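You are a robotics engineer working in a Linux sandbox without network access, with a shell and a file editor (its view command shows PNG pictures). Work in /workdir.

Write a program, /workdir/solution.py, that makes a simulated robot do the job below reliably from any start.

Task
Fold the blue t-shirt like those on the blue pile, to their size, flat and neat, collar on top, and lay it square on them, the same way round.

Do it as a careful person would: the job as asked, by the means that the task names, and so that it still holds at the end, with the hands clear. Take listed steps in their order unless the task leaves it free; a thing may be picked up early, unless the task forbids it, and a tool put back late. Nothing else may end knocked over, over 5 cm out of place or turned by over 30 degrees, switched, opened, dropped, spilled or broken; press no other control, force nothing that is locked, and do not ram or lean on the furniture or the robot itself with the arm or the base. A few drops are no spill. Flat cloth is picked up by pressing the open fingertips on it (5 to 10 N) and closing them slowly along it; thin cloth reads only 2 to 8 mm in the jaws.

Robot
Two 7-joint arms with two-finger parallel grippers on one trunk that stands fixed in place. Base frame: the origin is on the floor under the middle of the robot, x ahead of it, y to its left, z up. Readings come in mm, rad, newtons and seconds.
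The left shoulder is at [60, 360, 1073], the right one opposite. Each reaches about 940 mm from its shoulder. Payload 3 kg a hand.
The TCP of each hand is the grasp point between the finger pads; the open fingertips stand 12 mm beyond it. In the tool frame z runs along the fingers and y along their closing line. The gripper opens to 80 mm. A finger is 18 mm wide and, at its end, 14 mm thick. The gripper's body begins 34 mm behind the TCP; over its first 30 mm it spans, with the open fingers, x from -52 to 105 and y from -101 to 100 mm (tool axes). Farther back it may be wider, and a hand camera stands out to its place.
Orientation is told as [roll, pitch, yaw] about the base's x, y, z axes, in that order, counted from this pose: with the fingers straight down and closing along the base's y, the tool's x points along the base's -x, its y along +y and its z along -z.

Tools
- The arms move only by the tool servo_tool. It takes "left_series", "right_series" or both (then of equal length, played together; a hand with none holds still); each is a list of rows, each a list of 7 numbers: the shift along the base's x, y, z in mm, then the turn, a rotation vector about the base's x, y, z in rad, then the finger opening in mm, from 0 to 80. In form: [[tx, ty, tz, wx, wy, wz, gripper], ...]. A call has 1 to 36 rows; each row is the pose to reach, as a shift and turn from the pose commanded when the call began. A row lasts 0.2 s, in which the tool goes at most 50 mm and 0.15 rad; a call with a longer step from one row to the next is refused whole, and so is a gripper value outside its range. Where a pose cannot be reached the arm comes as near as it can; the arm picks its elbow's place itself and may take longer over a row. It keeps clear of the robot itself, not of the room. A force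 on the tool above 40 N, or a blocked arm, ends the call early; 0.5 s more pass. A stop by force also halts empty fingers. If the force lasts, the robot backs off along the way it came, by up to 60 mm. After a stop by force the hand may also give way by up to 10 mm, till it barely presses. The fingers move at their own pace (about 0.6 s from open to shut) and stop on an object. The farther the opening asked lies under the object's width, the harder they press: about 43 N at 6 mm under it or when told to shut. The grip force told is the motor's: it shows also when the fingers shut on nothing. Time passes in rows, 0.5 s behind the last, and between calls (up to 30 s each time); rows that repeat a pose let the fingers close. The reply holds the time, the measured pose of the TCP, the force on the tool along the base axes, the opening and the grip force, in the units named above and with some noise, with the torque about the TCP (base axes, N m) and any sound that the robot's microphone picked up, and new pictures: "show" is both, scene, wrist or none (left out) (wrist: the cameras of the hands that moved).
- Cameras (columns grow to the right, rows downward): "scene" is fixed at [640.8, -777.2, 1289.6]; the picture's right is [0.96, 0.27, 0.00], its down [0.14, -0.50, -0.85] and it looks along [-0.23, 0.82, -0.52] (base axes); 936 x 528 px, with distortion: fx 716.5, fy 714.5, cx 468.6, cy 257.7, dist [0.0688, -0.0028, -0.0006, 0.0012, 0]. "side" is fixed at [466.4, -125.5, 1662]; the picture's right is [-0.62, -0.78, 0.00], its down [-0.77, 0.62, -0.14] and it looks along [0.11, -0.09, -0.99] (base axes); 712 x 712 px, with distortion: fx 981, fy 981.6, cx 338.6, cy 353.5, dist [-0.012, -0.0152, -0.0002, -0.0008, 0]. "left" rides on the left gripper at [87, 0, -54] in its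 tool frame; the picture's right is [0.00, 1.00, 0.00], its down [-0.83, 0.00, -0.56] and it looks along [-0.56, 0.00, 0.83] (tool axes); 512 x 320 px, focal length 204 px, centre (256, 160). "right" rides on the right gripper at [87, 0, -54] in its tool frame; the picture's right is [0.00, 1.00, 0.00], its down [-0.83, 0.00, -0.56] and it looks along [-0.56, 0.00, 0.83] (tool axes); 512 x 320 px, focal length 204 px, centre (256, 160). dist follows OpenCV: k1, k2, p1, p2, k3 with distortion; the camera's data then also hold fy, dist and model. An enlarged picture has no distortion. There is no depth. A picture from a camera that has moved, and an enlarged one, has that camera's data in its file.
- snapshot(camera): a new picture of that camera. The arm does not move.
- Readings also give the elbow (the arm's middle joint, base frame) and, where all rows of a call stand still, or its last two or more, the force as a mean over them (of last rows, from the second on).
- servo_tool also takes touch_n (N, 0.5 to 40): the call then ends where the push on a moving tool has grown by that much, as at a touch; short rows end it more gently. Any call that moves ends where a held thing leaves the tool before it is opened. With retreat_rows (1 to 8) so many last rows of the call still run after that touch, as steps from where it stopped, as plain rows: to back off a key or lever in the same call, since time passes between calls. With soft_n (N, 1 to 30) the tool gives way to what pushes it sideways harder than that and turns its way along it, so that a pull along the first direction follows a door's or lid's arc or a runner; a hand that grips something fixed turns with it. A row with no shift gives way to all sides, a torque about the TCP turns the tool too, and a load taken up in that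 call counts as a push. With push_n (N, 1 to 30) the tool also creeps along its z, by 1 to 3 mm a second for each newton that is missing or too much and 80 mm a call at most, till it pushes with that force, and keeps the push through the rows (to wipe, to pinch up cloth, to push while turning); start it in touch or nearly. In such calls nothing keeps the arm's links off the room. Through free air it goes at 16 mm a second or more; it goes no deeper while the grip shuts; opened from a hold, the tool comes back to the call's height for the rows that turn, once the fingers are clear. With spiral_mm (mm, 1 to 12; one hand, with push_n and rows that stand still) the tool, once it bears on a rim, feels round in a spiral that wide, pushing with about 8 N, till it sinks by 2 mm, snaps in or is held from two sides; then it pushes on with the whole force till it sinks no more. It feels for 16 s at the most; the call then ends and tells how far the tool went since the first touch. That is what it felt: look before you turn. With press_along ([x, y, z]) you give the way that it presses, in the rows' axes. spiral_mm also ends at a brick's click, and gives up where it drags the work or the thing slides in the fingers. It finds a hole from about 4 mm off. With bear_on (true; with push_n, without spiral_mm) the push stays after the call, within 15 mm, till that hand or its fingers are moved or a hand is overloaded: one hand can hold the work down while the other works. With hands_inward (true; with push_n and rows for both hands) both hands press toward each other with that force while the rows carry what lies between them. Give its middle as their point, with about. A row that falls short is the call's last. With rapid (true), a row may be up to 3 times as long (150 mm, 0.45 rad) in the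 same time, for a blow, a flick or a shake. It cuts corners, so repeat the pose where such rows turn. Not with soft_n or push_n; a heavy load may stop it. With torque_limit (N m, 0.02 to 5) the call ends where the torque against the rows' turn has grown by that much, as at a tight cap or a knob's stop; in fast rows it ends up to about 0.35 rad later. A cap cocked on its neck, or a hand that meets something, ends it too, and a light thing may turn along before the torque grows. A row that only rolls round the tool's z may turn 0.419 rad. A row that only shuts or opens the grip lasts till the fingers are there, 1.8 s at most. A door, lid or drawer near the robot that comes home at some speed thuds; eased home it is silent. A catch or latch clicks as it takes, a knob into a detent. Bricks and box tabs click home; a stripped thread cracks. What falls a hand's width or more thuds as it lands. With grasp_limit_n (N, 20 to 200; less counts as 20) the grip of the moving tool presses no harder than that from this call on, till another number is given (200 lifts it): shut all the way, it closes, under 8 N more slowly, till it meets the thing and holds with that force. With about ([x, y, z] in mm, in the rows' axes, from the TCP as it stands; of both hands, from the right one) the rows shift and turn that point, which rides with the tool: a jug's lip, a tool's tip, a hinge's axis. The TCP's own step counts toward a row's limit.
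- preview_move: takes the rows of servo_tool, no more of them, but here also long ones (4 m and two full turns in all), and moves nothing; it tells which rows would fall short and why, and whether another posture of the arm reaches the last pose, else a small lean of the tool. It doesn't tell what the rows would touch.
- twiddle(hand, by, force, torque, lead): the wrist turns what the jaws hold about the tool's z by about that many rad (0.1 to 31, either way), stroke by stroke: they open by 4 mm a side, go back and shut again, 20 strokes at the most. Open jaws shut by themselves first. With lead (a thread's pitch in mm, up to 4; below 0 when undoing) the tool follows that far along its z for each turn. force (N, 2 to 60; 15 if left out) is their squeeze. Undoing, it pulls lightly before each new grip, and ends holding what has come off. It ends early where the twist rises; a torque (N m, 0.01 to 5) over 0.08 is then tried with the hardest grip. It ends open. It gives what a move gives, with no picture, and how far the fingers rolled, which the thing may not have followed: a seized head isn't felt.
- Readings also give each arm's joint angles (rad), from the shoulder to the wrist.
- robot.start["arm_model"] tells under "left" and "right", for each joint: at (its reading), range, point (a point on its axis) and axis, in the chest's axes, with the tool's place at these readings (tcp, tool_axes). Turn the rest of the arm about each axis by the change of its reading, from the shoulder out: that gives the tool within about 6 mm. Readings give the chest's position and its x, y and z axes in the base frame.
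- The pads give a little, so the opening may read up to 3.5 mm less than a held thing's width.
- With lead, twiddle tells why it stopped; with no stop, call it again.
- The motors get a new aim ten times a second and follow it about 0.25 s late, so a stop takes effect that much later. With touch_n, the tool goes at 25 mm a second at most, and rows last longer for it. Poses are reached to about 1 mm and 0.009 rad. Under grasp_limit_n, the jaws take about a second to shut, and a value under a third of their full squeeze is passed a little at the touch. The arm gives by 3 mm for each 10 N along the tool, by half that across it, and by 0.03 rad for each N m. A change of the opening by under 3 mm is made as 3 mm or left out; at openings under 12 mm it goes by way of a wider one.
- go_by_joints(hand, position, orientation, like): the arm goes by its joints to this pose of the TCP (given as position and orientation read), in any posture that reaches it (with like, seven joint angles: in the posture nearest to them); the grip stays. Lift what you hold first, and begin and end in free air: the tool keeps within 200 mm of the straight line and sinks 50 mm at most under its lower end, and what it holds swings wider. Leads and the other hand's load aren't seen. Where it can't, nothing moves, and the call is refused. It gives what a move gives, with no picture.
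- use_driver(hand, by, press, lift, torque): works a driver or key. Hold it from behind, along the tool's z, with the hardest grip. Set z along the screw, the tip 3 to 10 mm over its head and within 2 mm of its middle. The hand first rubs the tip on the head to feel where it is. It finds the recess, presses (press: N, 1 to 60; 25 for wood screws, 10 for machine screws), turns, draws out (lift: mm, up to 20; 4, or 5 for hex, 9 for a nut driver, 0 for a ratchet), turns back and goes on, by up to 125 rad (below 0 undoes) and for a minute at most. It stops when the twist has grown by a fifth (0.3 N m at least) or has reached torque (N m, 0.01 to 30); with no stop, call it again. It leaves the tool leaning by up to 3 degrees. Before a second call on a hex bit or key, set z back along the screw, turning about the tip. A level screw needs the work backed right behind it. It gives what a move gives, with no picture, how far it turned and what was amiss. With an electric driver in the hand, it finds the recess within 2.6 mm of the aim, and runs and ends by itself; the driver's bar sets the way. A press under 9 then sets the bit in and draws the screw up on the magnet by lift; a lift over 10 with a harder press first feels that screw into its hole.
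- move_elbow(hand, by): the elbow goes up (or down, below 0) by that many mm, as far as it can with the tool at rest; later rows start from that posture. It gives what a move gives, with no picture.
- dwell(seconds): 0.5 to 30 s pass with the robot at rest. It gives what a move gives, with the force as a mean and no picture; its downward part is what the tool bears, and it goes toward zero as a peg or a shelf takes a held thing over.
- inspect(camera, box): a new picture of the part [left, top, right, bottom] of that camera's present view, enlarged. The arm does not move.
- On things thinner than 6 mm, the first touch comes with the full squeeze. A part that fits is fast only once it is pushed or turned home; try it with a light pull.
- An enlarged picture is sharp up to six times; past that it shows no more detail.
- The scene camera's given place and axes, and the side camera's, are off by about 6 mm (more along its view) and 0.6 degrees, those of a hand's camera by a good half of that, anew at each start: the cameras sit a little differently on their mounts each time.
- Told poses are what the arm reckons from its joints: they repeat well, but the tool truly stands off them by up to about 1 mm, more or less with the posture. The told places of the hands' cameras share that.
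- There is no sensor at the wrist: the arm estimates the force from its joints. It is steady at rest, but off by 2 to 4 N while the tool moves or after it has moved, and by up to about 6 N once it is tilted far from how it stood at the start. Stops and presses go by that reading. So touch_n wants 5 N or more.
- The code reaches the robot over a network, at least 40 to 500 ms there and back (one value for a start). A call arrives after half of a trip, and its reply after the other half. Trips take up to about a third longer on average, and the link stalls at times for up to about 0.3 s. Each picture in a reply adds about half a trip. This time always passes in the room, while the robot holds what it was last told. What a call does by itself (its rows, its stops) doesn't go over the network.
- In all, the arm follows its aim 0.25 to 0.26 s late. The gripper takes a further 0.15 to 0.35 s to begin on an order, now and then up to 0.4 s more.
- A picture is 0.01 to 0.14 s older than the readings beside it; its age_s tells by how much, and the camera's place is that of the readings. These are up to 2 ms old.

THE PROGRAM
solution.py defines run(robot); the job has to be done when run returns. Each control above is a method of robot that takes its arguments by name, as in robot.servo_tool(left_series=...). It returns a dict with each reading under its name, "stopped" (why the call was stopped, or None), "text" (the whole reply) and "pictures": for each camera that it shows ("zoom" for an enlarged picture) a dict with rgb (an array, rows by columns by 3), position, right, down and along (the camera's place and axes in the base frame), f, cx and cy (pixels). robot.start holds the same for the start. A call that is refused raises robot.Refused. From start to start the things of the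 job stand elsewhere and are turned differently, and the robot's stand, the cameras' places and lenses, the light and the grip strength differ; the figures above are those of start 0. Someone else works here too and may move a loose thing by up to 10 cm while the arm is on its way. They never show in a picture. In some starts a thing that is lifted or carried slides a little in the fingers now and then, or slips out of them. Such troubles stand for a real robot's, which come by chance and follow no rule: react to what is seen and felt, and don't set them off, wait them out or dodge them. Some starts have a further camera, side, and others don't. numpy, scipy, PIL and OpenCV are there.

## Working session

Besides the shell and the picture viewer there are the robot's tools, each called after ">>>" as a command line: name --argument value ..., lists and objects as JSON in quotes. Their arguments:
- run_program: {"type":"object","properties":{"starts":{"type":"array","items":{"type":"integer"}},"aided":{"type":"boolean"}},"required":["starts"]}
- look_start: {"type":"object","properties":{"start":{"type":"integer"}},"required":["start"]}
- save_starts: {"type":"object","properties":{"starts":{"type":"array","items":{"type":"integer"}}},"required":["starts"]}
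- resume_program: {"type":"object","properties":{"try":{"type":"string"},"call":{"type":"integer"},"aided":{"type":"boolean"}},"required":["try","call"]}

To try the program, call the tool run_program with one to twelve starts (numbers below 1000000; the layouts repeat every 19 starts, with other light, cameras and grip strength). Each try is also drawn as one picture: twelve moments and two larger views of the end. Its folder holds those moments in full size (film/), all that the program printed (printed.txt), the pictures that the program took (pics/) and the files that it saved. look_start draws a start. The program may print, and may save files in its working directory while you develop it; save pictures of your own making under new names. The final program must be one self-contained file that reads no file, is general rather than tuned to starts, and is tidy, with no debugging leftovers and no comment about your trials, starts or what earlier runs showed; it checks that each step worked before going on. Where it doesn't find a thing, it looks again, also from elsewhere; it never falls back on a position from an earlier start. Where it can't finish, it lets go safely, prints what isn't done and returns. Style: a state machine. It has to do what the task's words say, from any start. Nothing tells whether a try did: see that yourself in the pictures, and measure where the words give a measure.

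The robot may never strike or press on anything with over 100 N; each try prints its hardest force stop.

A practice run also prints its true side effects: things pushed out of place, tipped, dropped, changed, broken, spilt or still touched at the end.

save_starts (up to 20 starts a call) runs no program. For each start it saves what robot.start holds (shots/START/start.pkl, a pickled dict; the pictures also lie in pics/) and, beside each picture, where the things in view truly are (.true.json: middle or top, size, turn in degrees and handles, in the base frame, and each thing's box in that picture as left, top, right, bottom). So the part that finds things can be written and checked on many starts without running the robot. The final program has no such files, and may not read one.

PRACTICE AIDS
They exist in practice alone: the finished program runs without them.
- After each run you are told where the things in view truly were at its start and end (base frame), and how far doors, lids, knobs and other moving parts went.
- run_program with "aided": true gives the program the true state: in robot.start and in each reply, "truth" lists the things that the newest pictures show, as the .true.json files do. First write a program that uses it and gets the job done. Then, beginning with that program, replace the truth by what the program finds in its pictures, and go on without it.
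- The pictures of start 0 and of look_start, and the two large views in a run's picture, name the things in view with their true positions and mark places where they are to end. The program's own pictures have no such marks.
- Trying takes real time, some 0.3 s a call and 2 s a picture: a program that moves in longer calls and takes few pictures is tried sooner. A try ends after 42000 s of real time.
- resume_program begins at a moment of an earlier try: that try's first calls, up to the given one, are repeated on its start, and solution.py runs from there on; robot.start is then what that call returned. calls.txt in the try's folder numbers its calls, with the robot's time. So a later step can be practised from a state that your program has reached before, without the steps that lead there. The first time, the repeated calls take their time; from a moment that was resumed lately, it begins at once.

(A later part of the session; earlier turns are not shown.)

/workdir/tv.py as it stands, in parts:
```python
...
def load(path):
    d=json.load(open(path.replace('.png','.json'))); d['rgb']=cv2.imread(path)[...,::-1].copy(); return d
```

```bash
cd /workdir; wc -l dev/*.py; ls shots | head -40; python3 -c "
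import json,glob
f=sorted(glob.glob('shots/*/pics/*scene.true.json'))[0]
print(f); print(json.dumps(json.load(open(f)),indent=0)[:2500])"
```

```text
   45 dev/a_geom.py
  265 dev/b_arms.py
  153 dev/base.py
  107 dev/c_eyes.py
  140 dev/d_shirt.py
   16 dev/e1.py
   12 dev/e2.py
   22 dev/e3.py
   27 dev/e4.py
   49 dev/e5.py
   15 dev/e6.py
   13 dev/e7.py
   25 dev/e8.py
  508 dev/e_job.py
  188 dev/f_fold.py
   24 dev/x_dev.py
   57 dev/x_exp.py
   72 dev/y_hooks.py
    2 dev/z_exp.py
 1740 total
0
1
10
11
12
13
14
15
16
17
18
2
3
4
5
6
7
8
9
shots/0/pics/000_scene.true.json
{
"time_s": 0.0,
"things": [
{
"name": "blue t-shirt",
"centre": [
603.0,
-240.0,
762.0
],
"corners": [
[
491.0,
-255.0,
755.0
],
[
604.0,
-335.0,
757.0
],
[
710.0,
-211.0,
750.0
],
[
550.0,
-122.0,
745.0
]
],
"top_z": 805.0,
"own_corners": [
[
551.0,
-262.0,
743.0
],
[
607.0,
-234.0,
742.0
],
[
634.0,
-303.0,
741.0
],
[
561.0,
-124.0,
742.0
]
],
"lies_open": 0.22,
"neck": [
649.0,
-206.0,
742.0
],
"box": [
464,
354,
691,
523
]
},
{
"name": "red pilot",
"centre": [
538.0,
272.0,
758.0
],
"size": [
17.0,
17.0,
36.0
],
"yaw": -90.0,
"tilt": 0,
"foot_top_z": [
740.0,
775.0
],
"box": [
580,
193,
591,
216
]
},
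{
"name": "folded blue t-shirt",
"centre": [
732.0,
40.0,
771.0
],
"size": [
189.0,
229.0,
21.0
],
"yaw": -88.0,
"tilt": 0,
"foot_top_z": [
761.0,
782.0
],
"box": [
622,
248,
817,
357
]
},
{
"name": "folded blue t-shirt",
"centre": [
742.0,
45.0,
750.0
],
"size": [
189.0,
229.0,
21.0
],
"yaw": -91.0,
"tilt": 0,
"foot_top_z": [
738.0,
762.0
],
"box": [
623,
294,
816,
370
]
},
{
"name": "blue pilot",
"centre": [
678.0,
272.0,
758.0
],
"size": [
17.0,
17.0,
36.0
],
"yaw": -90.0,
"tilt": 0,
"foot_top_z": [
740.0,
775.0
],
"box": [
669,
205,
683,
228
]
},
{
"name": "wing thumb nut",
"centre": [
608.0,
322.0,
746.0
],
"size": [
23.0,
23.0,
12.0
],
"yaw": -90.0,
"tilt": 0,
"foot_top_z": [
740.0,
752.0
],
"box": [
625,
196,
640,
207
]
},
{
"name": "red tail fin",
"centre": [
528.0,
362.0,
768.0
],
"size": [
38.0,
14.0,
56.0
],
"yaw": -82.0,
"tilt": 0,
"foot_top_z": [
740.0,
796.0
],
"box": [
582,
161,
591,
195
]
},
{
"name": "brass sleeve",
"centre": [
678.0,
332.0,
762.0
],
"size": [
14.0,
14.0,
44.0
],
"yaw": -90.0,
"tilt": 0,
"foot_top_z": [
740.0,
784.0
],
"box": [
672,
182,
685,
209
]
},
{
"name": "wing thumb nut",
"centre": [
608.0,
382.0,
746.0
],
"size": [
23.0,
23.0,
12.0
],
"yaw": -90.0,
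"tilt": 0,
"foot_top_z": [
740.0,
752.0
],
"box": [
628,
181,
642,
192
]
},
{
"name": "wing strut",
"centre": [
790.0,
275.0,
792.0
],
"size": [
10.0,
10.0,
58.0
],
"yaw": -90.0,
"tilt": 0,
"foot_top_z": [
763.0,
821.0
],
"box": [
751,
187,
765,
218
]
},
{
"name": "wooden propeller",
"centre": [
744.0,
332.0,
768.0
],
"size": [
100.0,
14.0,
44.0
],
"yaw": -90.0,
"tilt": 0,
"foot_top_z": [
746.0,
790.0
],
"box": [
717,
179,
729,
208
]
},
{
"name": "brass sleeve",
"centre": [
678.0,
382.0,
762.0
],
"size": [
14.0,
14.0,
44.0
],
"yaw": -90.0,
"tilt": 0,
"foot_top_z": [
740.0,
784.0
],
"box": [
673,
170,
686,
195
]
},
{
"name": "wing strut",
"centre": [
790.0,
313.0,
792.0
```

```bash
cd /workdir; cat dev/f_fold.py
```

```text
    def side_tips(self, along):
        """The outermost point of each side near that far along the axis, in the axis's frame."""
        own = self.axis.own(self.shirt.edge)
        aside = 0.8 * np.abs(own[:, 0] - along)
        return [own[np.argmax(side * own[:, 1] - aside)] for side in (1, -1)]

    def free_sleeves(self):
        """Roll out sleeves that lie tucked under themselves."""
        across = heading(self.axis.direction + np.pi / 2)
        grips = {h: (self.shirt.inside_edge(self.axis.place(tip), 13), yaw_to_close(h, across))
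                 for h, tip in zip(HANDS, self.side_tips(115)) if abs(tip[1]) < 222}
        plan = grips and self.plan(grips, 0.8)
        if not plan:
            return self.fold_sides
        if self.pinch(plan[1], 32):
            for hand, (place, _) in grips.items():
                self.carry(*({hand: {"p": at(place - SIDE[hand] * inward * across, self.table + TOUCH + up)}, "step": 20}
                             for inward, up in P("roll", None)))
        self.let_go(self.holding, 32)
        self.misses = 0
        return self.fold_sides if self.look() else self.begin_anew

    def fold_over(self, tip, slant):
        """Fold the edge at a point of the axis's frame in to the pile's width, with one hand.

        The edge is also drawn toward the collar by slant, which takes the slack out of the side.
        """
        across = heading(self.axis.direction + np.pi / 2)
        crease = np.sign(tip[1]) * (self.pile.width / 2 + P("half", 3))
        for nearer in range(0, 90, 10):
            place = self.shirt.inside_edge(self.axis.place(tip - [nearer, 0]), 13 + 8 * (self.misses % 3))
            source = self.axis.own(place)
            target = self.axis.place([source[0] - slant, 2 * crease - source[1]])
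            plans = [[self.plan({h: (p, yaw_to_close(h, across))}, 0.8) for p in (place, target)] for h in HANDS]
            plans = [pair for pair in plans if all(pair)]
            if plans:
                break
        else:
            return
        poses = min(plans, key=lambda pair: pair[0][0] + pair[1][0])[0][1]
        hand, = poses
        if self.pinch(poses, 32):
            rise = min(0.75 * abs(source[1] - crease), 90)
            self.carry(*self.above_things([
                {hand: {"p": at(place + (target - place) * (1 - np.cos(t)) / 2,
                                self.table + TOUCH + 12 * t / np.pi + rise * np.sin(t))}, "step": 25}
                for t in np.linspace(0, np.pi, 9)[1:]]))
        self.let_go(self.holding, 24)

    def fold_sides(self):
        """Fold in what is wider than the pile: first the sides of the body, then the sleeves."""
        for along, slant in ((P("along", 380), "cone"), (P("sleeve", 135), "slant")):
            tips = [tip for tip in self.side_tips(along) if abs(tip[1]) > self.pile.width / 2 + 35]
            if tips:
                self.folds += 1
                for tip in tips:
                    self.fold_over(tip, P(slant, 0))
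                return self.fold_sides if self.folds < 5 and self.look(above=6) else self.begin_anew
        return self.fold_in_half

    def begin_anew(self):
        """A fold has gone wrong: open the shirt again."""
        self.let_go(self.holding)
        self.lifts += 1
        self.hem_lays = self.spreads = 0
        return self.assess

    def as_wide_as_pile(self, oblong):
        return self.pile.width - 15 < oblong.width and oblong.breadth < self.pile.width + P("broad", 34)

    def abreast(self, frame, span, along, z, **options):
        """A leg that has the hands on either side of a frame's axis."""
        return self.pair_leg(frame.place([along, 0]), frame.direction + np.pi / 2, span, z, **options)

    def fold_in_half(self):
        """Draw the strip toward the robot and roll its collar end over onto its hem."""
        strip = Oblong(self.shirt, self.axis.direction)
        if not (self.as_wide_as_pile(strip) and 375 < strip.length < 450 and self.shirt.gear is None):
            return self.begin_anew
        middle, span = strip.near_corners(P("inset", 16) + 5 * (self.misses % 3))
        grip = Frame(strip.place(middle), strip.direction)
        if not self.pinch(self.close_pair(grip, span, self.table), 32):
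            self.let_go(self.holding)
            return self.fold_in_half if self.misses < 3 and self.look(above=6) else self.begin_anew

        def leg(along, height):
            return self.abreast(grip, span + 2, along, self.table + height, step=25)

        end = 2 * (self.pile.length + P("crease", 32) - middle[0])
        back = 0
        while back < 170 and self.farthest(leg(end - back, 0)) > 835:
            back += 10
        high = P("high", 110)
        path = [(8, 55), (35, 0.85 * high), (80, high), (end - 90, high), (end - 30, 0.65 * high), (end, 38)]
        if not self.carry(*self.above_things([leg(along - back, height) for along, height in path])):
            return self.recover
        self.let_go(HANDS, 24)
        self.axis, self.placings = strip, 0
        return self.put_on_pile

    def shift_packet(self, source, base, target, level):
        """Take the packet by the corners of its fold, and draw it out so that they come to a target's origin."""
        if not self.pinch(self.close_pair(source, self.packet_span, base), 60):
            return False
        length = self.packet.length - 22

        def leg(frame, along, z, **options):
            return self.abreast(frame, self.packet_span + 4, along, z, **options)

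        top = self.pile_top + length + 50
        far = length + 15
        while far > 120 and self.farthest(leg(target, far, 0)) > 905:
            far -= 5
        laid = self.carry(leg(source, 20, base + 90, step=25), leg(source, 110, base + 200, step=30),
                          leg(source, 130, top, step=30), leg(target, far, top, step=35), leg(target, far, top, rows=4),
                          leg(target, far - 5, level + length + 10, step=20),
                          leg(target, far - 45, level + length - 20, step=25),
                          leg(target, 25, level + 55, step=25), leg(target, 0, level + 26, step=15))
        if laid:
            self.let_go(HANDS, 44)
        return laid

    def put_on_pile(self):
        """Measure the pile and the packet, and lay the one square on the other."""
        pile = self.measure_pile(self.pile_pictures(self.pile.middle()), self.pile_top)
        if not pile:
            return self.find_pile
        self.pile = pile
        if not self.look(above=15, ahead=120):
            return self.begin_anew
        packet = self.packet = Oblong(self.shirt, self.axis.direction)
        if not (self.as_wide_as_pile(packet) and -22 < packet.length - pile.length < 40 and self.shirt.gear is not None):
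            return self.begin_anew
        self.placings += 1
        middle, self.packet_span = packet.near_corners(P("deep", 20) + 5 * (self.misses % 3))
        self.spot = Frame(packet.place(middle), packet.direction)
        self.grip = Frame(pile.place(middle + [(pile.length - packet.length) / 2 - 3, 0]), pile.direction)
        if self.shift_packet(self.spot, self.table, self.grip, self.pile_top):
            return self.check
        if 0 < self.misses < 3:
            self.let_go(self.holding, 44)
            return self.put_on_pile
        return self.recover

    def stack(self):
        """The pile with the shirt on it, as seen from above."""
        view = View(self.pile_pictures(self.pile.middle()), self.pile_top + 12)
        cloth = blobs(view.blue & grown(filled(self.pile.outline()), 90), 15000)
        return Patch(view, cloth[0]) if cloth else None

    def check(self):
        """See that nothing sticks out from the pile, and that the print lies where the pile's does."""
        pile, stack = self.pile, self.stack()
        if stack and stack.gear is not None:
            beyond = np.abs(pile.own(stack.edge) - [pile.length / 2, 0]).max(0) - [pile.length / 2, pile.width / 2]
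            if beyond.max() < P("beyond", 24) and dist(stack.gear, pile.patch.gear) < 25:
                report("Done: the shirt lies folded on the pile.")
                return None
        if self.lifts > MOST_LIFTS:
            report("Not done: the folded shirt does not lie square on the pile.")
            return None
        return self.take_back

    def take_back(self):
        """Bring the packet back to the mat, to lay it again."""
        if not self.shift_packet(self.grip, self.pile_top, self.spot, self.table):
            return self.recover
        return self.put_on_pile if self.placings < 3 else self.begin_anew

    def clear_pile(self):
        """The shirt is not on the mat: if it has come to lie on the pile, take it off."""
        top = self.feel("left", self.pile.middle(), self.pile_top + 90, self.pile_top - 10)
        plan = top and top > self.pile_top + 4 and self.plan({"left": (self.pile.middle(), 0.0)}, base=top)
        if not plan:
            report("Not done: the shirt was not found.")
            return None
        self.pinch(plan[1], 50)
        return self.recover


def run(robot):
    job = Job(robot)
    state = job.survey
    while state:
        state = state()
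    job.let_go(job.holding)
    job.go({})
```

```bash
cd /workdir; cat dev/a_geom.py dev/b_arms.py
```

```text
"""Spread a crumpled t-shirt, fold it and lay it on the pile of folded ones.

Lengths are in mm and angles in rad, in the robot's base frame.
"""
import cv2
import numpy as np
from scipy import ndimage as ndi
from scipy.spatial import cKDTree
from scipy.spatial.transform import Rotation

HANDS = ("left", "right")
SIDE = {"left": 1.0, "right": -1.0}
OTHER = {"left": "right", "right": "left"}


# ---------------------------------------------------------------- geometry

def unit(v):
    return np.asarray(v, float) / max(np.linalg.norm(v), 1e-9)


def heading(a):
    return np.array([np.cos(a), np.sin(a)])


def angle(v):
    return float(np.arctan2(v[1], v[0]))


def wrap(a, period=2 * np.pi):
    return (a + period / 2) % period - period / 2


def turn(a):
    return np.array([[np.cos(a), -np.sin(a)], [np.sin(a), np.cos(a)]])


def dist(a, b):
    return float(np.linalg.norm(np.asarray(a) - np.asarray(b)))


def at(xy, z):
    return np.array([xy[0], xy[1], z], float)


# ---------------------------------------------------------------- arms
# A pose is [x, y, z, yaw, lean x, lean y, opening]; the fingertips lean from
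# straight down along the lean vector.

DOWN = np.diag([-1.0, 1.0, -1.0])
CAMERA = np.array([87.0, 0.0, -54.0])
WRIST_RANGE = (265.0, 712.0)
UPPER_ARM, FOREARM = 327.0, 393.0
HAND_BALLS = np.array([[0, -50, -75, 52], [0, 0, -75, 52], [0, 50, -75, 52], [0, 0, -15, 25],
                       [87, 0, -54, 35], [0, 0, -150, 55], [0, 0, -215, 58]], float)
UNDERSIDE = np.array([[x, y, -34] for x in (-35, 35) for y in (-100, -50, 0, 50, 100)]
                     + [[-52, 0, -34], [105, 0, -34]], float)
FINGERTIPS = np.array([[x, y, 12] for x in (-9, 9) for y in (-30, 30)], float)
SIDESTEPS = np.array([[30, 0], [-30, 0], [0, 30], [0, -30]]) @ np.eye(2, 7)


def shoulder(hand):
    return np.array([60.0, 360.0 * SIDE[hand], 1073.0])


def azimuth(hand, p):
    return angle(np.asarray(p)[:2] - shoulder(hand)[:2])


def tool_axes(pose):
    tilt = Rotation.from_rotvec([pose[5], -pose[4], 0]).as_matrix()
    spin = np.eye(3)
    spin[:2, :2] = turn(pose[3])
    return tilt @ spin @ DOWN


def wrist(hand, pose):
    z = tool_axes(pose)[:, 2]
    flange = pose[:3] - 207 * z
    back = shoulder(hand) - flange
    return flange + 88 * unit(back - z * (back @ z))


def stretch(hand, pose):
    return dist(wrist(hand, pose), shoulder(hand))


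def yaw_range(hand, p):
    middle = azimuth(hand, p) - 0.785 * SIDE[hand]
    return middle - 2.65, middle + 2.65


def within_reach(hand, pose):
    """The pose with its yaw, its lean and at last its place changed as little as the arm needs."""
    pose = pose.copy()
    pose[3] = np.clip(pose[3], *yaw_range(hand, pose))
    outward = heading(azimuth(hand, pose))
    for _ in range(200):
        reach = stretch(hand, pose)
        if WRIST_RANGE[0] <= reach <= WRIST_RANGE[1]:
            break
        sign = np.sign(reach - WRIST_RANGE[1])
        if sign * pose[4:6] @ outward < 0.75:
            pose[4:6] += 0.01 * sign * outward
        else:
            pose[:2] -= 2 * sign * outward
    return pose


def balls(hand, pose):
    """Spheres (x, y, z, radius) round the hand and the forearm."""
    low = wrist(hand, pose)
    line = unit(low - shoulder(hand))
    reach = stretch(hand, pose)
    along = (reach ** 2 + UPPER_ARM ** 2 - FOREARM ** 2) / (2 * reach)
    up = unit(np.array([0, 0, 1.0]) - line * line[2])
    elbow = shoulder(hand) + along * line + up * np.sqrt(max(UPPER_ARM ** 2 - along ** 2, 0))
    arm = [[*(low + (elbow - low) * t), 62 + 30 * t] for t in np.linspace(0, 1, 6)]
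    centres = pose[:3] + HAND_BALLS[:, :3] @ tool_axes(pose).T
    return np.vstack([np.c_[centres, HAND_BALLS[:, 3]], arm])


def gap(a, b):
    apart = np.linalg.norm(a[:, None, :3] - b[None, :, :3], axis=2)
    return float((apart - a[:, None, 3] - b[None, :, 3]).min())


def arms_gap(poses):
    return gap(*(balls(h, poses[h]) for h in HANDS))


def sunk(pose, points, heights):
    """How far the lowest of these points of the hand lies under the things there."""
    placed = pose[:3] + points @ tool_axes(pose).T
    return max(0.0, np.max(heights(placed) - placed[:, 2]))


def yaw_to_close(hand, direction):
    """The handiest yaw at which the fingers close along a direction."""
    usual = -SIDE[hand] * 1.7
    return usual + wrap(angle(direction) + np.pi / 2 - usual, np.pi)


def yaw_to_face(hand, direction):
    """The yaw at which the fingers close across a direction, with the camera behind them."""
    usual = -SIDE[hand] * np.pi / 2
    return usual + wrap(angle(direction) - usual)


def table_poses(hand, p, wish, slack, heights):
    """(cost, pose) for pinching at p with level fingertips, closing within slack of yaw wish."""
    found = []
    low, high = yaw_range(hand, p)
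    for change in np.arange(-15, 16) * np.pi / 8:
        yaw, off = wish + change, abs(wrap(change, np.pi))
        if off > slack + 1e-6 or not low <= yaw <= high:
            continue
        for lean in (0, -0.2, 0.2, -0.4, -0.6, -0.7):
            pose = np.array([*p, yaw, *(lean * heading(yaw)), 40.0])
            if WRIST_RANGE[0] <= stretch(hand, pose) <= WRIST_RANGE[1]:
                deep = sunk(pose, np.vstack([UNDERSIDE, FINGERTIPS]), heights)
                if deep < 20:
                    strain = max(0.0, stretch(hand, pose) - 698) / 30
                    found.append((off + 0.15 * abs(change) + 1.5 * abs(lean) + deep / 10 + strain, pose))
    return sorted(found, key=lambda item: item[0])


def plan_pinch(targets, slack, heights, fixed=None):
    """(cost, poses) for targets {hand: (point, yaw)}, or None if they cannot be met."""
    options = {h: [(c, pose, balls(h, pose))
                   for c, pose in table_poses(h, *targets[h], slack, heights)] for h in targets}
    for h, pose in (fixed or {}).items():
        options[h] = [(0.0, pose, balls(h, pose))]
    if not all(options.values()):
        return None
    if len(options) == 1:
        return next((found[0][0], {h: found[0][1]}) for h, found in options.items())
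    best = None
    for left in options["left"]:
        for right in options["right"]:
            cost = left[0] + right[0]
            if best and cost >= best[0]:
                break
            clear = gap(left[2], right[2])
            cost += max(0.0, 60 - clear) / 30
            if clear >= 25 and (not best or cost < best[0]):
                poses = {"left": left[1], "right": right[1]}
                best = (cost, {h: poses[h] for h in targets})
    return best


def row_count(begin, end, step, swing=0.135):
    return int(np.ceil(max(dist(begin[:3], end[:3]) / step, dist(begin[3:6], end[3:6]) / swing)))


class Arms:
    """Moves the hands through waypoints and keeps the newest readings."""

    def __init__(self, robot):
        self.robot = robot
        self.now = robot.start
        self.pose = {}
        for hand in HANDS:
            self.read_pose(hand, 80.0 if self.width(hand) > 16 else 0.0)

    def width(self, hand):
        return self.now[hand + "_grip_width"]

    def place(self, hand):
        return self.pose[hand][:3].copy()

    def read_pose(self, hand, opening):
        p = np.array(self.now[hand + "_position"], float)
        axes = Rotation.from_euler("xyz", self.now[hand + "_orientation"]).as_matrix() @ DOWN
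        lean = unit(axes[:2, 2]) * np.arccos(np.clip(-axes[2, 2], -1, 1))
        spin = Rotation.from_rotvec([lean[1], -lean[0], 0]).as_matrix().T @ axes @ DOWN
        middle = np.mean(yaw_range(hand, p))
        self.pose[hand] = np.array([*p, middle + wrap(angle(spin[:2, 0]) - middle), *lean, opening])

    def rows(self, legs):
        """Poses of each moving hand, row by row, through legs [{hand: changes, options}]."""
        hands = [h for h in HANDS if any(h in leg for leg in legs)]
        aim = {h: self.pose[h].copy() for h in hands}
        rows = {h: [self.pose[h]] for h in hands}
        for leg in legs:
            begin = {h: aim[h].copy() for h in hands}
            for h in hands:
                for key, part in (("p", slice(0, 3)), ("z", 2), ("yaw", 3), ("lean", slice(4, 6)),
                                  ("grip", 6)):
                    aim[h][part] = leg.get(h, {}).get(key, aim[h][part])
            count = max(leg.get("rows", 1), *(row_count(begin[h], aim[h], leg.get("step", 45)) for h in hands))
            for k in range(1, count + 1):
                ends = {h: within_reach(h, begin[h] + (aim[h] - begin[h]) * k / count) for h in hands}
                parts = max(1, *(row_count(rows[h][-1], ends[h], 49, 0.145) for h in hands))
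                for h in hands:
                    rows[h] += list(np.linspace(rows[h][-1], ends[h], parts + 1)[1:])
        return {h: rows[h][1:] for h in hands}

    def move(self, *legs, **options):
        """Run the legs; False if the motion was cut short."""
        rows = self.rows(legs)
        for first in range(0, len(next(iter(rows.values()))), 36):
            series = {}
            for h in rows:
                base, part = self.pose[h], rows[h][first:first + 36]
                back = tool_axes(base).T
                series[h + "_series"] = [
                    [*(r[:3] - base[:3]).tolist(),
                     *Rotation.from_matrix(tool_axes(r) @ back).as_rotvec().tolist(),
                     float(np.clip(r[6], 0, 80))] for r in part]
                self.pose[h] = part[-1]
            try:
                self.now = self.robot.servo_tool(show="none", **series, **options)
                short = bool(self.now["stopped"]) or "out of reach" in self.now["text"]
            except self.robot.Refused:
                short = True
            if short or "push_n" in options:
                for h in rows:
                    self.read_pose(h, self.pose[h][6])
            if short:
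                return False
        return True

    def clearance(self, legs):
        """The least gap between the two arms on the way through the legs."""
        rows = self.rows(legs)
        count = len(next(iter(rows.values())))
        return min(arms_gap({**self.pose, **{h: rows[h][k] for h in rows}}) for k in range(count))

    def travel(self, goals, level):
        """Bring empty hands to their poses above the level, in an order that keeps them apart."""
        clear = {h: self.pose[h].copy() for h in HANDS}
        for hand in goals:
            clear[hand][2] = max(clear[hand][2], level)
        for _ in range(8):
            if arms_gap(clear) < 70:
                clear = max(({**clear, h: clear[h] + step} for h in goals for step in SIDESTEPS), key=arms_gap)
        rise = {h: {"p": clear[h][:3]} for h in goals}
        to = {h: aim_at(goals[h]) for h in goals}
        aside = {h: aim_at(parked(h)) for h in goals}
        orders = [[to], [{h: to[h]} for h in goals], [{h: to[h]} for h in reversed(goals)],
                  [aside, to], [{h: aside[h]} for h in goals] + [to],
                  [{h: aside[h]} for h in reversed(goals)] + [to]]
        gaps = []
        for order in orders:
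            gaps.append(self.clearance([rise, *order]))
            if gaps[-1] >= min(20, arms_gap(self.pose) - 3):
                break
        arrived = self.move(rise, *orders[int(np.argmax(gaps))])
        for hand in goals:
            self.raise_elbow(hand)
        return arrived

    def raise_elbow(self, hand):
        """Bring back an elbow that has wandered from above the arm."""
        if dist(self.now[hand + "_elbow"], balls(hand, self.pose[hand])[-1, :3]) > 110:
            try:
                self.now = self.robot.move_elbow(hand=hand, by=300)
            except self.robot.Refused:
                pass


def aim_at(pose):
    return {"p": pose[:3], "yaw": pose[3], "lean": pose[4:6], "grip": pose[6]}


def parked(hand):
    return np.array([440.0, 600.0 * SIDE[hand], 1170.0, -SIDE[hand] * np.pi * 0.6, 0.0, 0.0, 80.0])
```

```bash
cd /workdir; cat dev/c_eyes.py dev/d_shirt.py
```

```text
# ---------------------------------------------------------------- pictures
# Pictures are redrawn as seen from straight above: rows run toward the robot,
# columns to its right.

CELL = 1.5
FAR, LEFT = 1150.0, 600.0
GRID = np.stack(np.meshgrid(FAR - CELL * np.arange(700), LEFT - CELL * np.arange(1000),
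                            indexing="ij"), -1)
ZOOMS = ([128, 0, 384, 160], [128, 60, 384, 220])
FINGERS_ROW = 220
MAT_TINT = (1.29, 1.15)  # green over red and over blue, in white light


def cell(xy):
    """Row and column of base-frame points."""
    index = np.rint((np.array([FAR, LEFT]) - np.asarray(xy)[..., :2]) / CELL).astype(int)
    return (np.clip(index[..., 0], 0, GRID.shape[0] - 1),
            np.clip(index[..., 1], 0, GRID.shape[1] - 1))


def filled(outline):
    area = np.zeros(GRID.shape[:2], "u1")
    cv2.fillPoly(area, [np.stack(cell(outline)[::-1], 1)], 1)
    return area > 0


def grown(mask, by):
    return cv2.distanceTransform((~mask).astype("u1"), cv2.DIST_L2, 5) <= by / CELL


def blobs(mask, least):
    """Connected parts of at least that area, largest first."""
    labels, _ = ndi.label(ndi.binary_opening(mask, iterations=2))
    areas = np.bincount(labels.ravel()) * CELL ** 2
    return [labels == k for k in np.argsort(-areas) if k and areas[k] >= least]


def lobes(mask, neck):
    """The parts of a mask that are joined by less than that width."""
    cores, count = ndi.label(~grown(~mask, neck / 2))
    nearest = ndi.distance_transform_edt(cores == 0, return_distances=False, return_indices=True)
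    return [mask & (cores[tuple(nearest)] == k) for k in range(1, count + 1)]


def sample(picture, points):
    """The picture's colours at a grid of points in the room; black where it does not see them."""
    ray = points - np.asarray(picture["position"])
    depth = np.maximum(ray @ np.asarray(picture["along"]), 1e-3)
    u = picture["f"] * (ray @ np.asarray(picture["right"])) / depth + picture["cx"] - 0.5
    v = picture["f"] * (ray @ np.asarray(picture["down"])) / depth + picture["cy"] - 0.5
    height, width = picture["rgb"].shape[:2]
    colours = cv2.remap(picture["rgb"], u.astype("f4"), v.astype("f4"), cv2.INTER_LINEAR)
    return colours * ((u >= 0) & (u <= width - 1) & (v >= 0) & (v <= height - 1))[..., None]


def level_of(pictures, region, levels):
    """The height at which two pictures agree best over a grid of places."""
    def detail(picture, z):
        grey = sample(picture, np.dstack([region, np.full(region.shape[:2], z)])).mean(2)
        seen = ndi.binary_erosion(grey > 0, iterations=6)
        return np.tanh((ndi.gaussian_filter(grey, 1) - ndi.gaussian_filter(grey, 3)) / 3) * seen

    def agreement(z):
        a, b = (detail(picture, z) for picture in pictures)
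        both = (a != 0) & (b != 0)
        return np.sum(a * b) / np.sqrt(np.sum(a[both] ** 2) * np.sum(b[both] ** 2) + 1)

    return float(max(levels, key=agreement))


class View:
    """Pictures of one camera pose, redrawn on the level plane at height z."""

    def __init__(self, pictures, z):
        self.z, self.eye = z, np.asarray(pictures[0]["position"])
        points = np.dstack([GRID, np.full(GRID.shape[:2], z)])
        self.rgb = np.zeros(points.shape, np.uint8)
        for picture in pictures:
            colours = sample(picture, points)
            seen = colours.any(2)
            both = seen & self.rgb.any(2)
            exposure = self.rgb[both].mean() / colours[both].mean() if both.any() else 1.0
            self.rgb[seen] = np.clip(colours[seen] * exposure, 0, 255)
        self.seen = ndi.binary_erosion(self.rgb.any(2), iterations=3)
        r, g, b = np.moveaxis(cv2.GaussianBlur(self.rgb, (0, 0), 1).astype(float) + 3, -1, 0)
        mat = (g > 1.12 * r) & (g > b)
        if mat.sum() > 5000:
            r = r * np.clip(np.median(g[mat] / r[mat]) / MAT_TINT[0], 0.85, 1.15)
            b = b * np.clip(np.median(g[mat] / b[mat]) / MAT_TINT[1], 0.85, 1.15)
        self.light = (r + g + b) / 3
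        self.blue = (b / g > 1.22) & (b / r > 1.45)
        self.green = (g / r > 1.13) & (g / b > 1.05)
        self.yellow = (r / b > 1.7) & (g / b > 1.4)
        self.grey = np.maximum.reduce([r, g, b]) < 1.3 * np.minimum.reduce([r, g, b])

    def shown_at(self, xy, z):
        """Where points at height z appear in this view."""
        return self.eye[:2] + (xy - self.eye[:2]) * (self.eye[2] - self.z) / (self.eye[2] - z)

    def with_print(self, cloth):
        """A blue mask together with the yellow and white print in it."""
        between = ~grown(~grown(cloth, 45), 45)
        white = self.grey & (self.light > 1.9 * np.median(self.light[cloth]))
        ink = grown(between & (self.yellow | white), 4) & between
        return blobs(ndi.binary_fill_holes(cloth | ink), 0)[0]


# ---------------------------------------------------------------- the shirt
# Shirt coordinates: along, from the collar's tips to the hem, and across.

HALF_OUTLINE = np.array([[16, 0], [12, 32], [0, 52], [17, 66], [40, 131], [104, 246], [180, 196],
                         [168, 160], [427, 161]], float)
OUTLINE = np.vstack([HALF_OUTLINE, (HALF_OUTLINE * [1, -1])[:0:-1]])
LEAST_SPAN = 142.0  # the hands pinch no closer together than this


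def resample(loop, spacing):
    """Evenly spaced points round a closed line, with their outward normals."""
    loop = np.asarray(loop, float)
    ahead = np.roll(loop, -1, 0)
    if np.sum(loop[:, 0] * ahead[:, 1] - loop[:, 1] * ahead[:, 0]) < 0:
        loop = loop[::-1]
    closed = np.vstack([loop, loop[:1]])
    run = np.r_[0, np.cumsum(np.linalg.norm(np.diff(closed, axis=0), axis=1))]
    marks = np.linspace(0, run[-1], max(8, int(run[-1] / spacing)), endpoint=False)
    points = np.stack([np.interp(marks, run, closed[:, k]) for k in (0, 1)], 1)
    tangent = ndi.gaussian_filter1d(points, 4.0 / spacing, axis=0, order=1, mode="wrap")
    normals = tangent[:, ::-1] * [1, -1]
    return points, normals / np.maximum(np.linalg.norm(normals, axis=1, keepdims=True), 1e-9)


EDGE, EDGE_NORMALS = resample(OUTLINE, 5.0)
NECK, NECK_NORMALS = EDGE[EDGE[:, 0] < 34], EDGE_NORMALS[EDGE[:, 0] < 34]


class Patch:
    """A piece of cloth in a view from above."""

    def __init__(self, view, blue):
        self.mask = mask = view.with_print(blue)
        gears = blobs(view.yellow & mask, 300)
        self.gear = GRID[gears[0]].mean(0) if gears else None
        self.points = GRID[mask]
        self.centre = self.points.mean(0)
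        self.area = mask.sum() * CELL ** 2
        rim = max(cv2.findContours(mask.astype("u1"), cv2.RETR_EXTERNAL, cv2.CHAIN_APPROX_NONE)[0],
                  key=len)[:, 0]
        self.edge, self.normals = resample(GRID[rim[:, 1], rim[:, 0]], 3.0)
        self.tree = cKDTree(np.c_[self.edge, 12 * self.normals])

    def inward(self, tip, radius=35):
        return unit(self.points[np.linalg.norm(self.points - tip, axis=1) < radius].mean(0) - tip)

    def inside_edge(self, near, depth):
        """The point that deep inside the nearest bit of the edge."""
        rim = self.edge[np.argmin(np.linalg.norm(self.edge - near, axis=1))]
        return rim + depth * self.inward(rim)

    def corners(self):
        """(sharpness, point) of the outline's outward corners, sharpest first."""
        before, after = np.roll(self.edge, 10, 0) - self.edge, np.roll(self.edge, -10, 0) - self.edge
        bend = -np.sum((before + after) * self.normals, 1) / 60
        peaks = (bend == ndi.maximum_filter1d(bend, 13, mode="wrap")) & (bend > 0.35)
        return sorted(zip(bend[peaks], self.edge[peaks]), key=lambda item: -item[0])


class Frame:
    """Coordinates on the table: along a direction from an origin, and across to its left."""

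    def __init__(self, origin, direction):
        self.origin, self.direction = np.asarray(origin, float), direction

    def place(self, points):
        return self.origin + np.asarray(points, float) @ turn(self.direction).T

    def own(self, points):
        return (np.asarray(points, float) - self.origin) @ turn(self.direction)


class Oblong(Frame):
    """The rectangle of a folded patch, from the middle of its end that lies against the direction."""

    def __init__(self, patch, direction):
        for _ in range(3):
            off = wrap(np.arctan2(*patch.normals.T[::-1]) - direction - np.pi / 2, np.pi)
            direction += np.mean(off[np.abs(off) < 0.3]) if (np.abs(off) < 0.3).any() else 0.0
        edge, normals = patch.edge @ turn(direction), patch.normals @ turn(direction)
        left, right = (side * np.percentile(side * edge[side * normals[:, 1] > 0.8, 1], 70) for side in (1, -1))
        super().__init__(turn(direction) @ [edge[:, 0].min(), (left + right) / 2], direction)
        self.patch, self.width = patch, left - right
        self.length, self.breadth = np.ptp(edge, axis=0)
        self.fill = patch.area / (self.length * self.width)

    def middle(self):
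        return self.place([self.length / 2, 0])

    def outline(self):
        return self.place([[a * self.length, c * self.width / 2]
                           for a, c in ((0, 1), (1, 1), (1, -1), (0, -1))])

    def near_corners(self, inset):
        """The middle and the span of two places abreast in the near corners, that far inside the edge."""
        inner = self.own(GRID[~grown(~self.patch.mask, inset)])
        along = max(inner[np.argmax(side * inner[:, 1] - 0.8 * inner[:, 0]), 0] for side in (1, -1))
        row = inner[np.abs(inner[:, 0] - along) < 2, 1]
        return np.array([along, (row.max() + row.min()) / 2]), max(np.ptp(row), LEAST_SPAN)


def find_neck(patch, frame):
    """(fit from 0 to 1, the point between the collar's tips) for a shirt that lies about in that frame."""
    origins = frame.place(np.mgrid[-30:76:3, -45:46:3].reshape(2, -1).T)
    found = []
    for direction in frame.direction + np.linspace(-0.21, 0.21, 7):
        points = origins[:, None] + NECK @ turn(direction).T
        normals = np.broadcast_to(12 * NECK_NORMALS @ turn(direction).T, points.shape)
        apart = patch.tree.query(np.dstack([points, normals]), distance_upper_bound=14)[0]
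        fit = np.clip(1 - apart / 14, 0, 1).mean(1)
        found.append((fit.max(), origins[np.argmax(fit)]))
    return max(found, key=lambda item: item[0])


def find_hem(patch):
    """The hem's corners, left one first as seen from the collar, or None.

    The hem is a straight edge of the body's width with a straight side square to each end.
    """
    def straight(first, count):
        run = patch.edge[(first + np.sign(count) * np.arange(abs(count) + 1)) % len(patch.edge)]
        line = Frame(run[0], angle(run[-1] - run[0]))
        return line, np.abs(line.own(run)[:, 1]).max()

    corners = [patch.tree.query(np.r_[tip, 0, 0])[1] for _, tip in patch.corners()]
    best = (1.0, None)
    for first in corners:
        for last in corners:
            count = (last - first) % len(patch.edge)
            length = dist(patch.edge[first], patch.edge[last])
            if not 255 < length < 345 or 3 * count > length + 45:
                continue
            hem, bow = straight(first, count)
            sides = straight(first - 6, -30), straight(last + 6, 30)
            skew = [wrap(side.direction - hem.direction - np.pi / 2) for side, _ in sides]
            width = dist(*(side.place([45, 0]) for side, _ in sides))
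            flaw = max(bow / 22, max(np.abs(skew)) / 0.5, abs(skew[0] - skew[1]) / 0.5,
                       max(bow for _, bow in sides) / 12, abs(width - 315) / 40)
            best = min(best, (flaw, patch.edge[[last, first]]), key=lambda item: item[0])
    return best[1]
```

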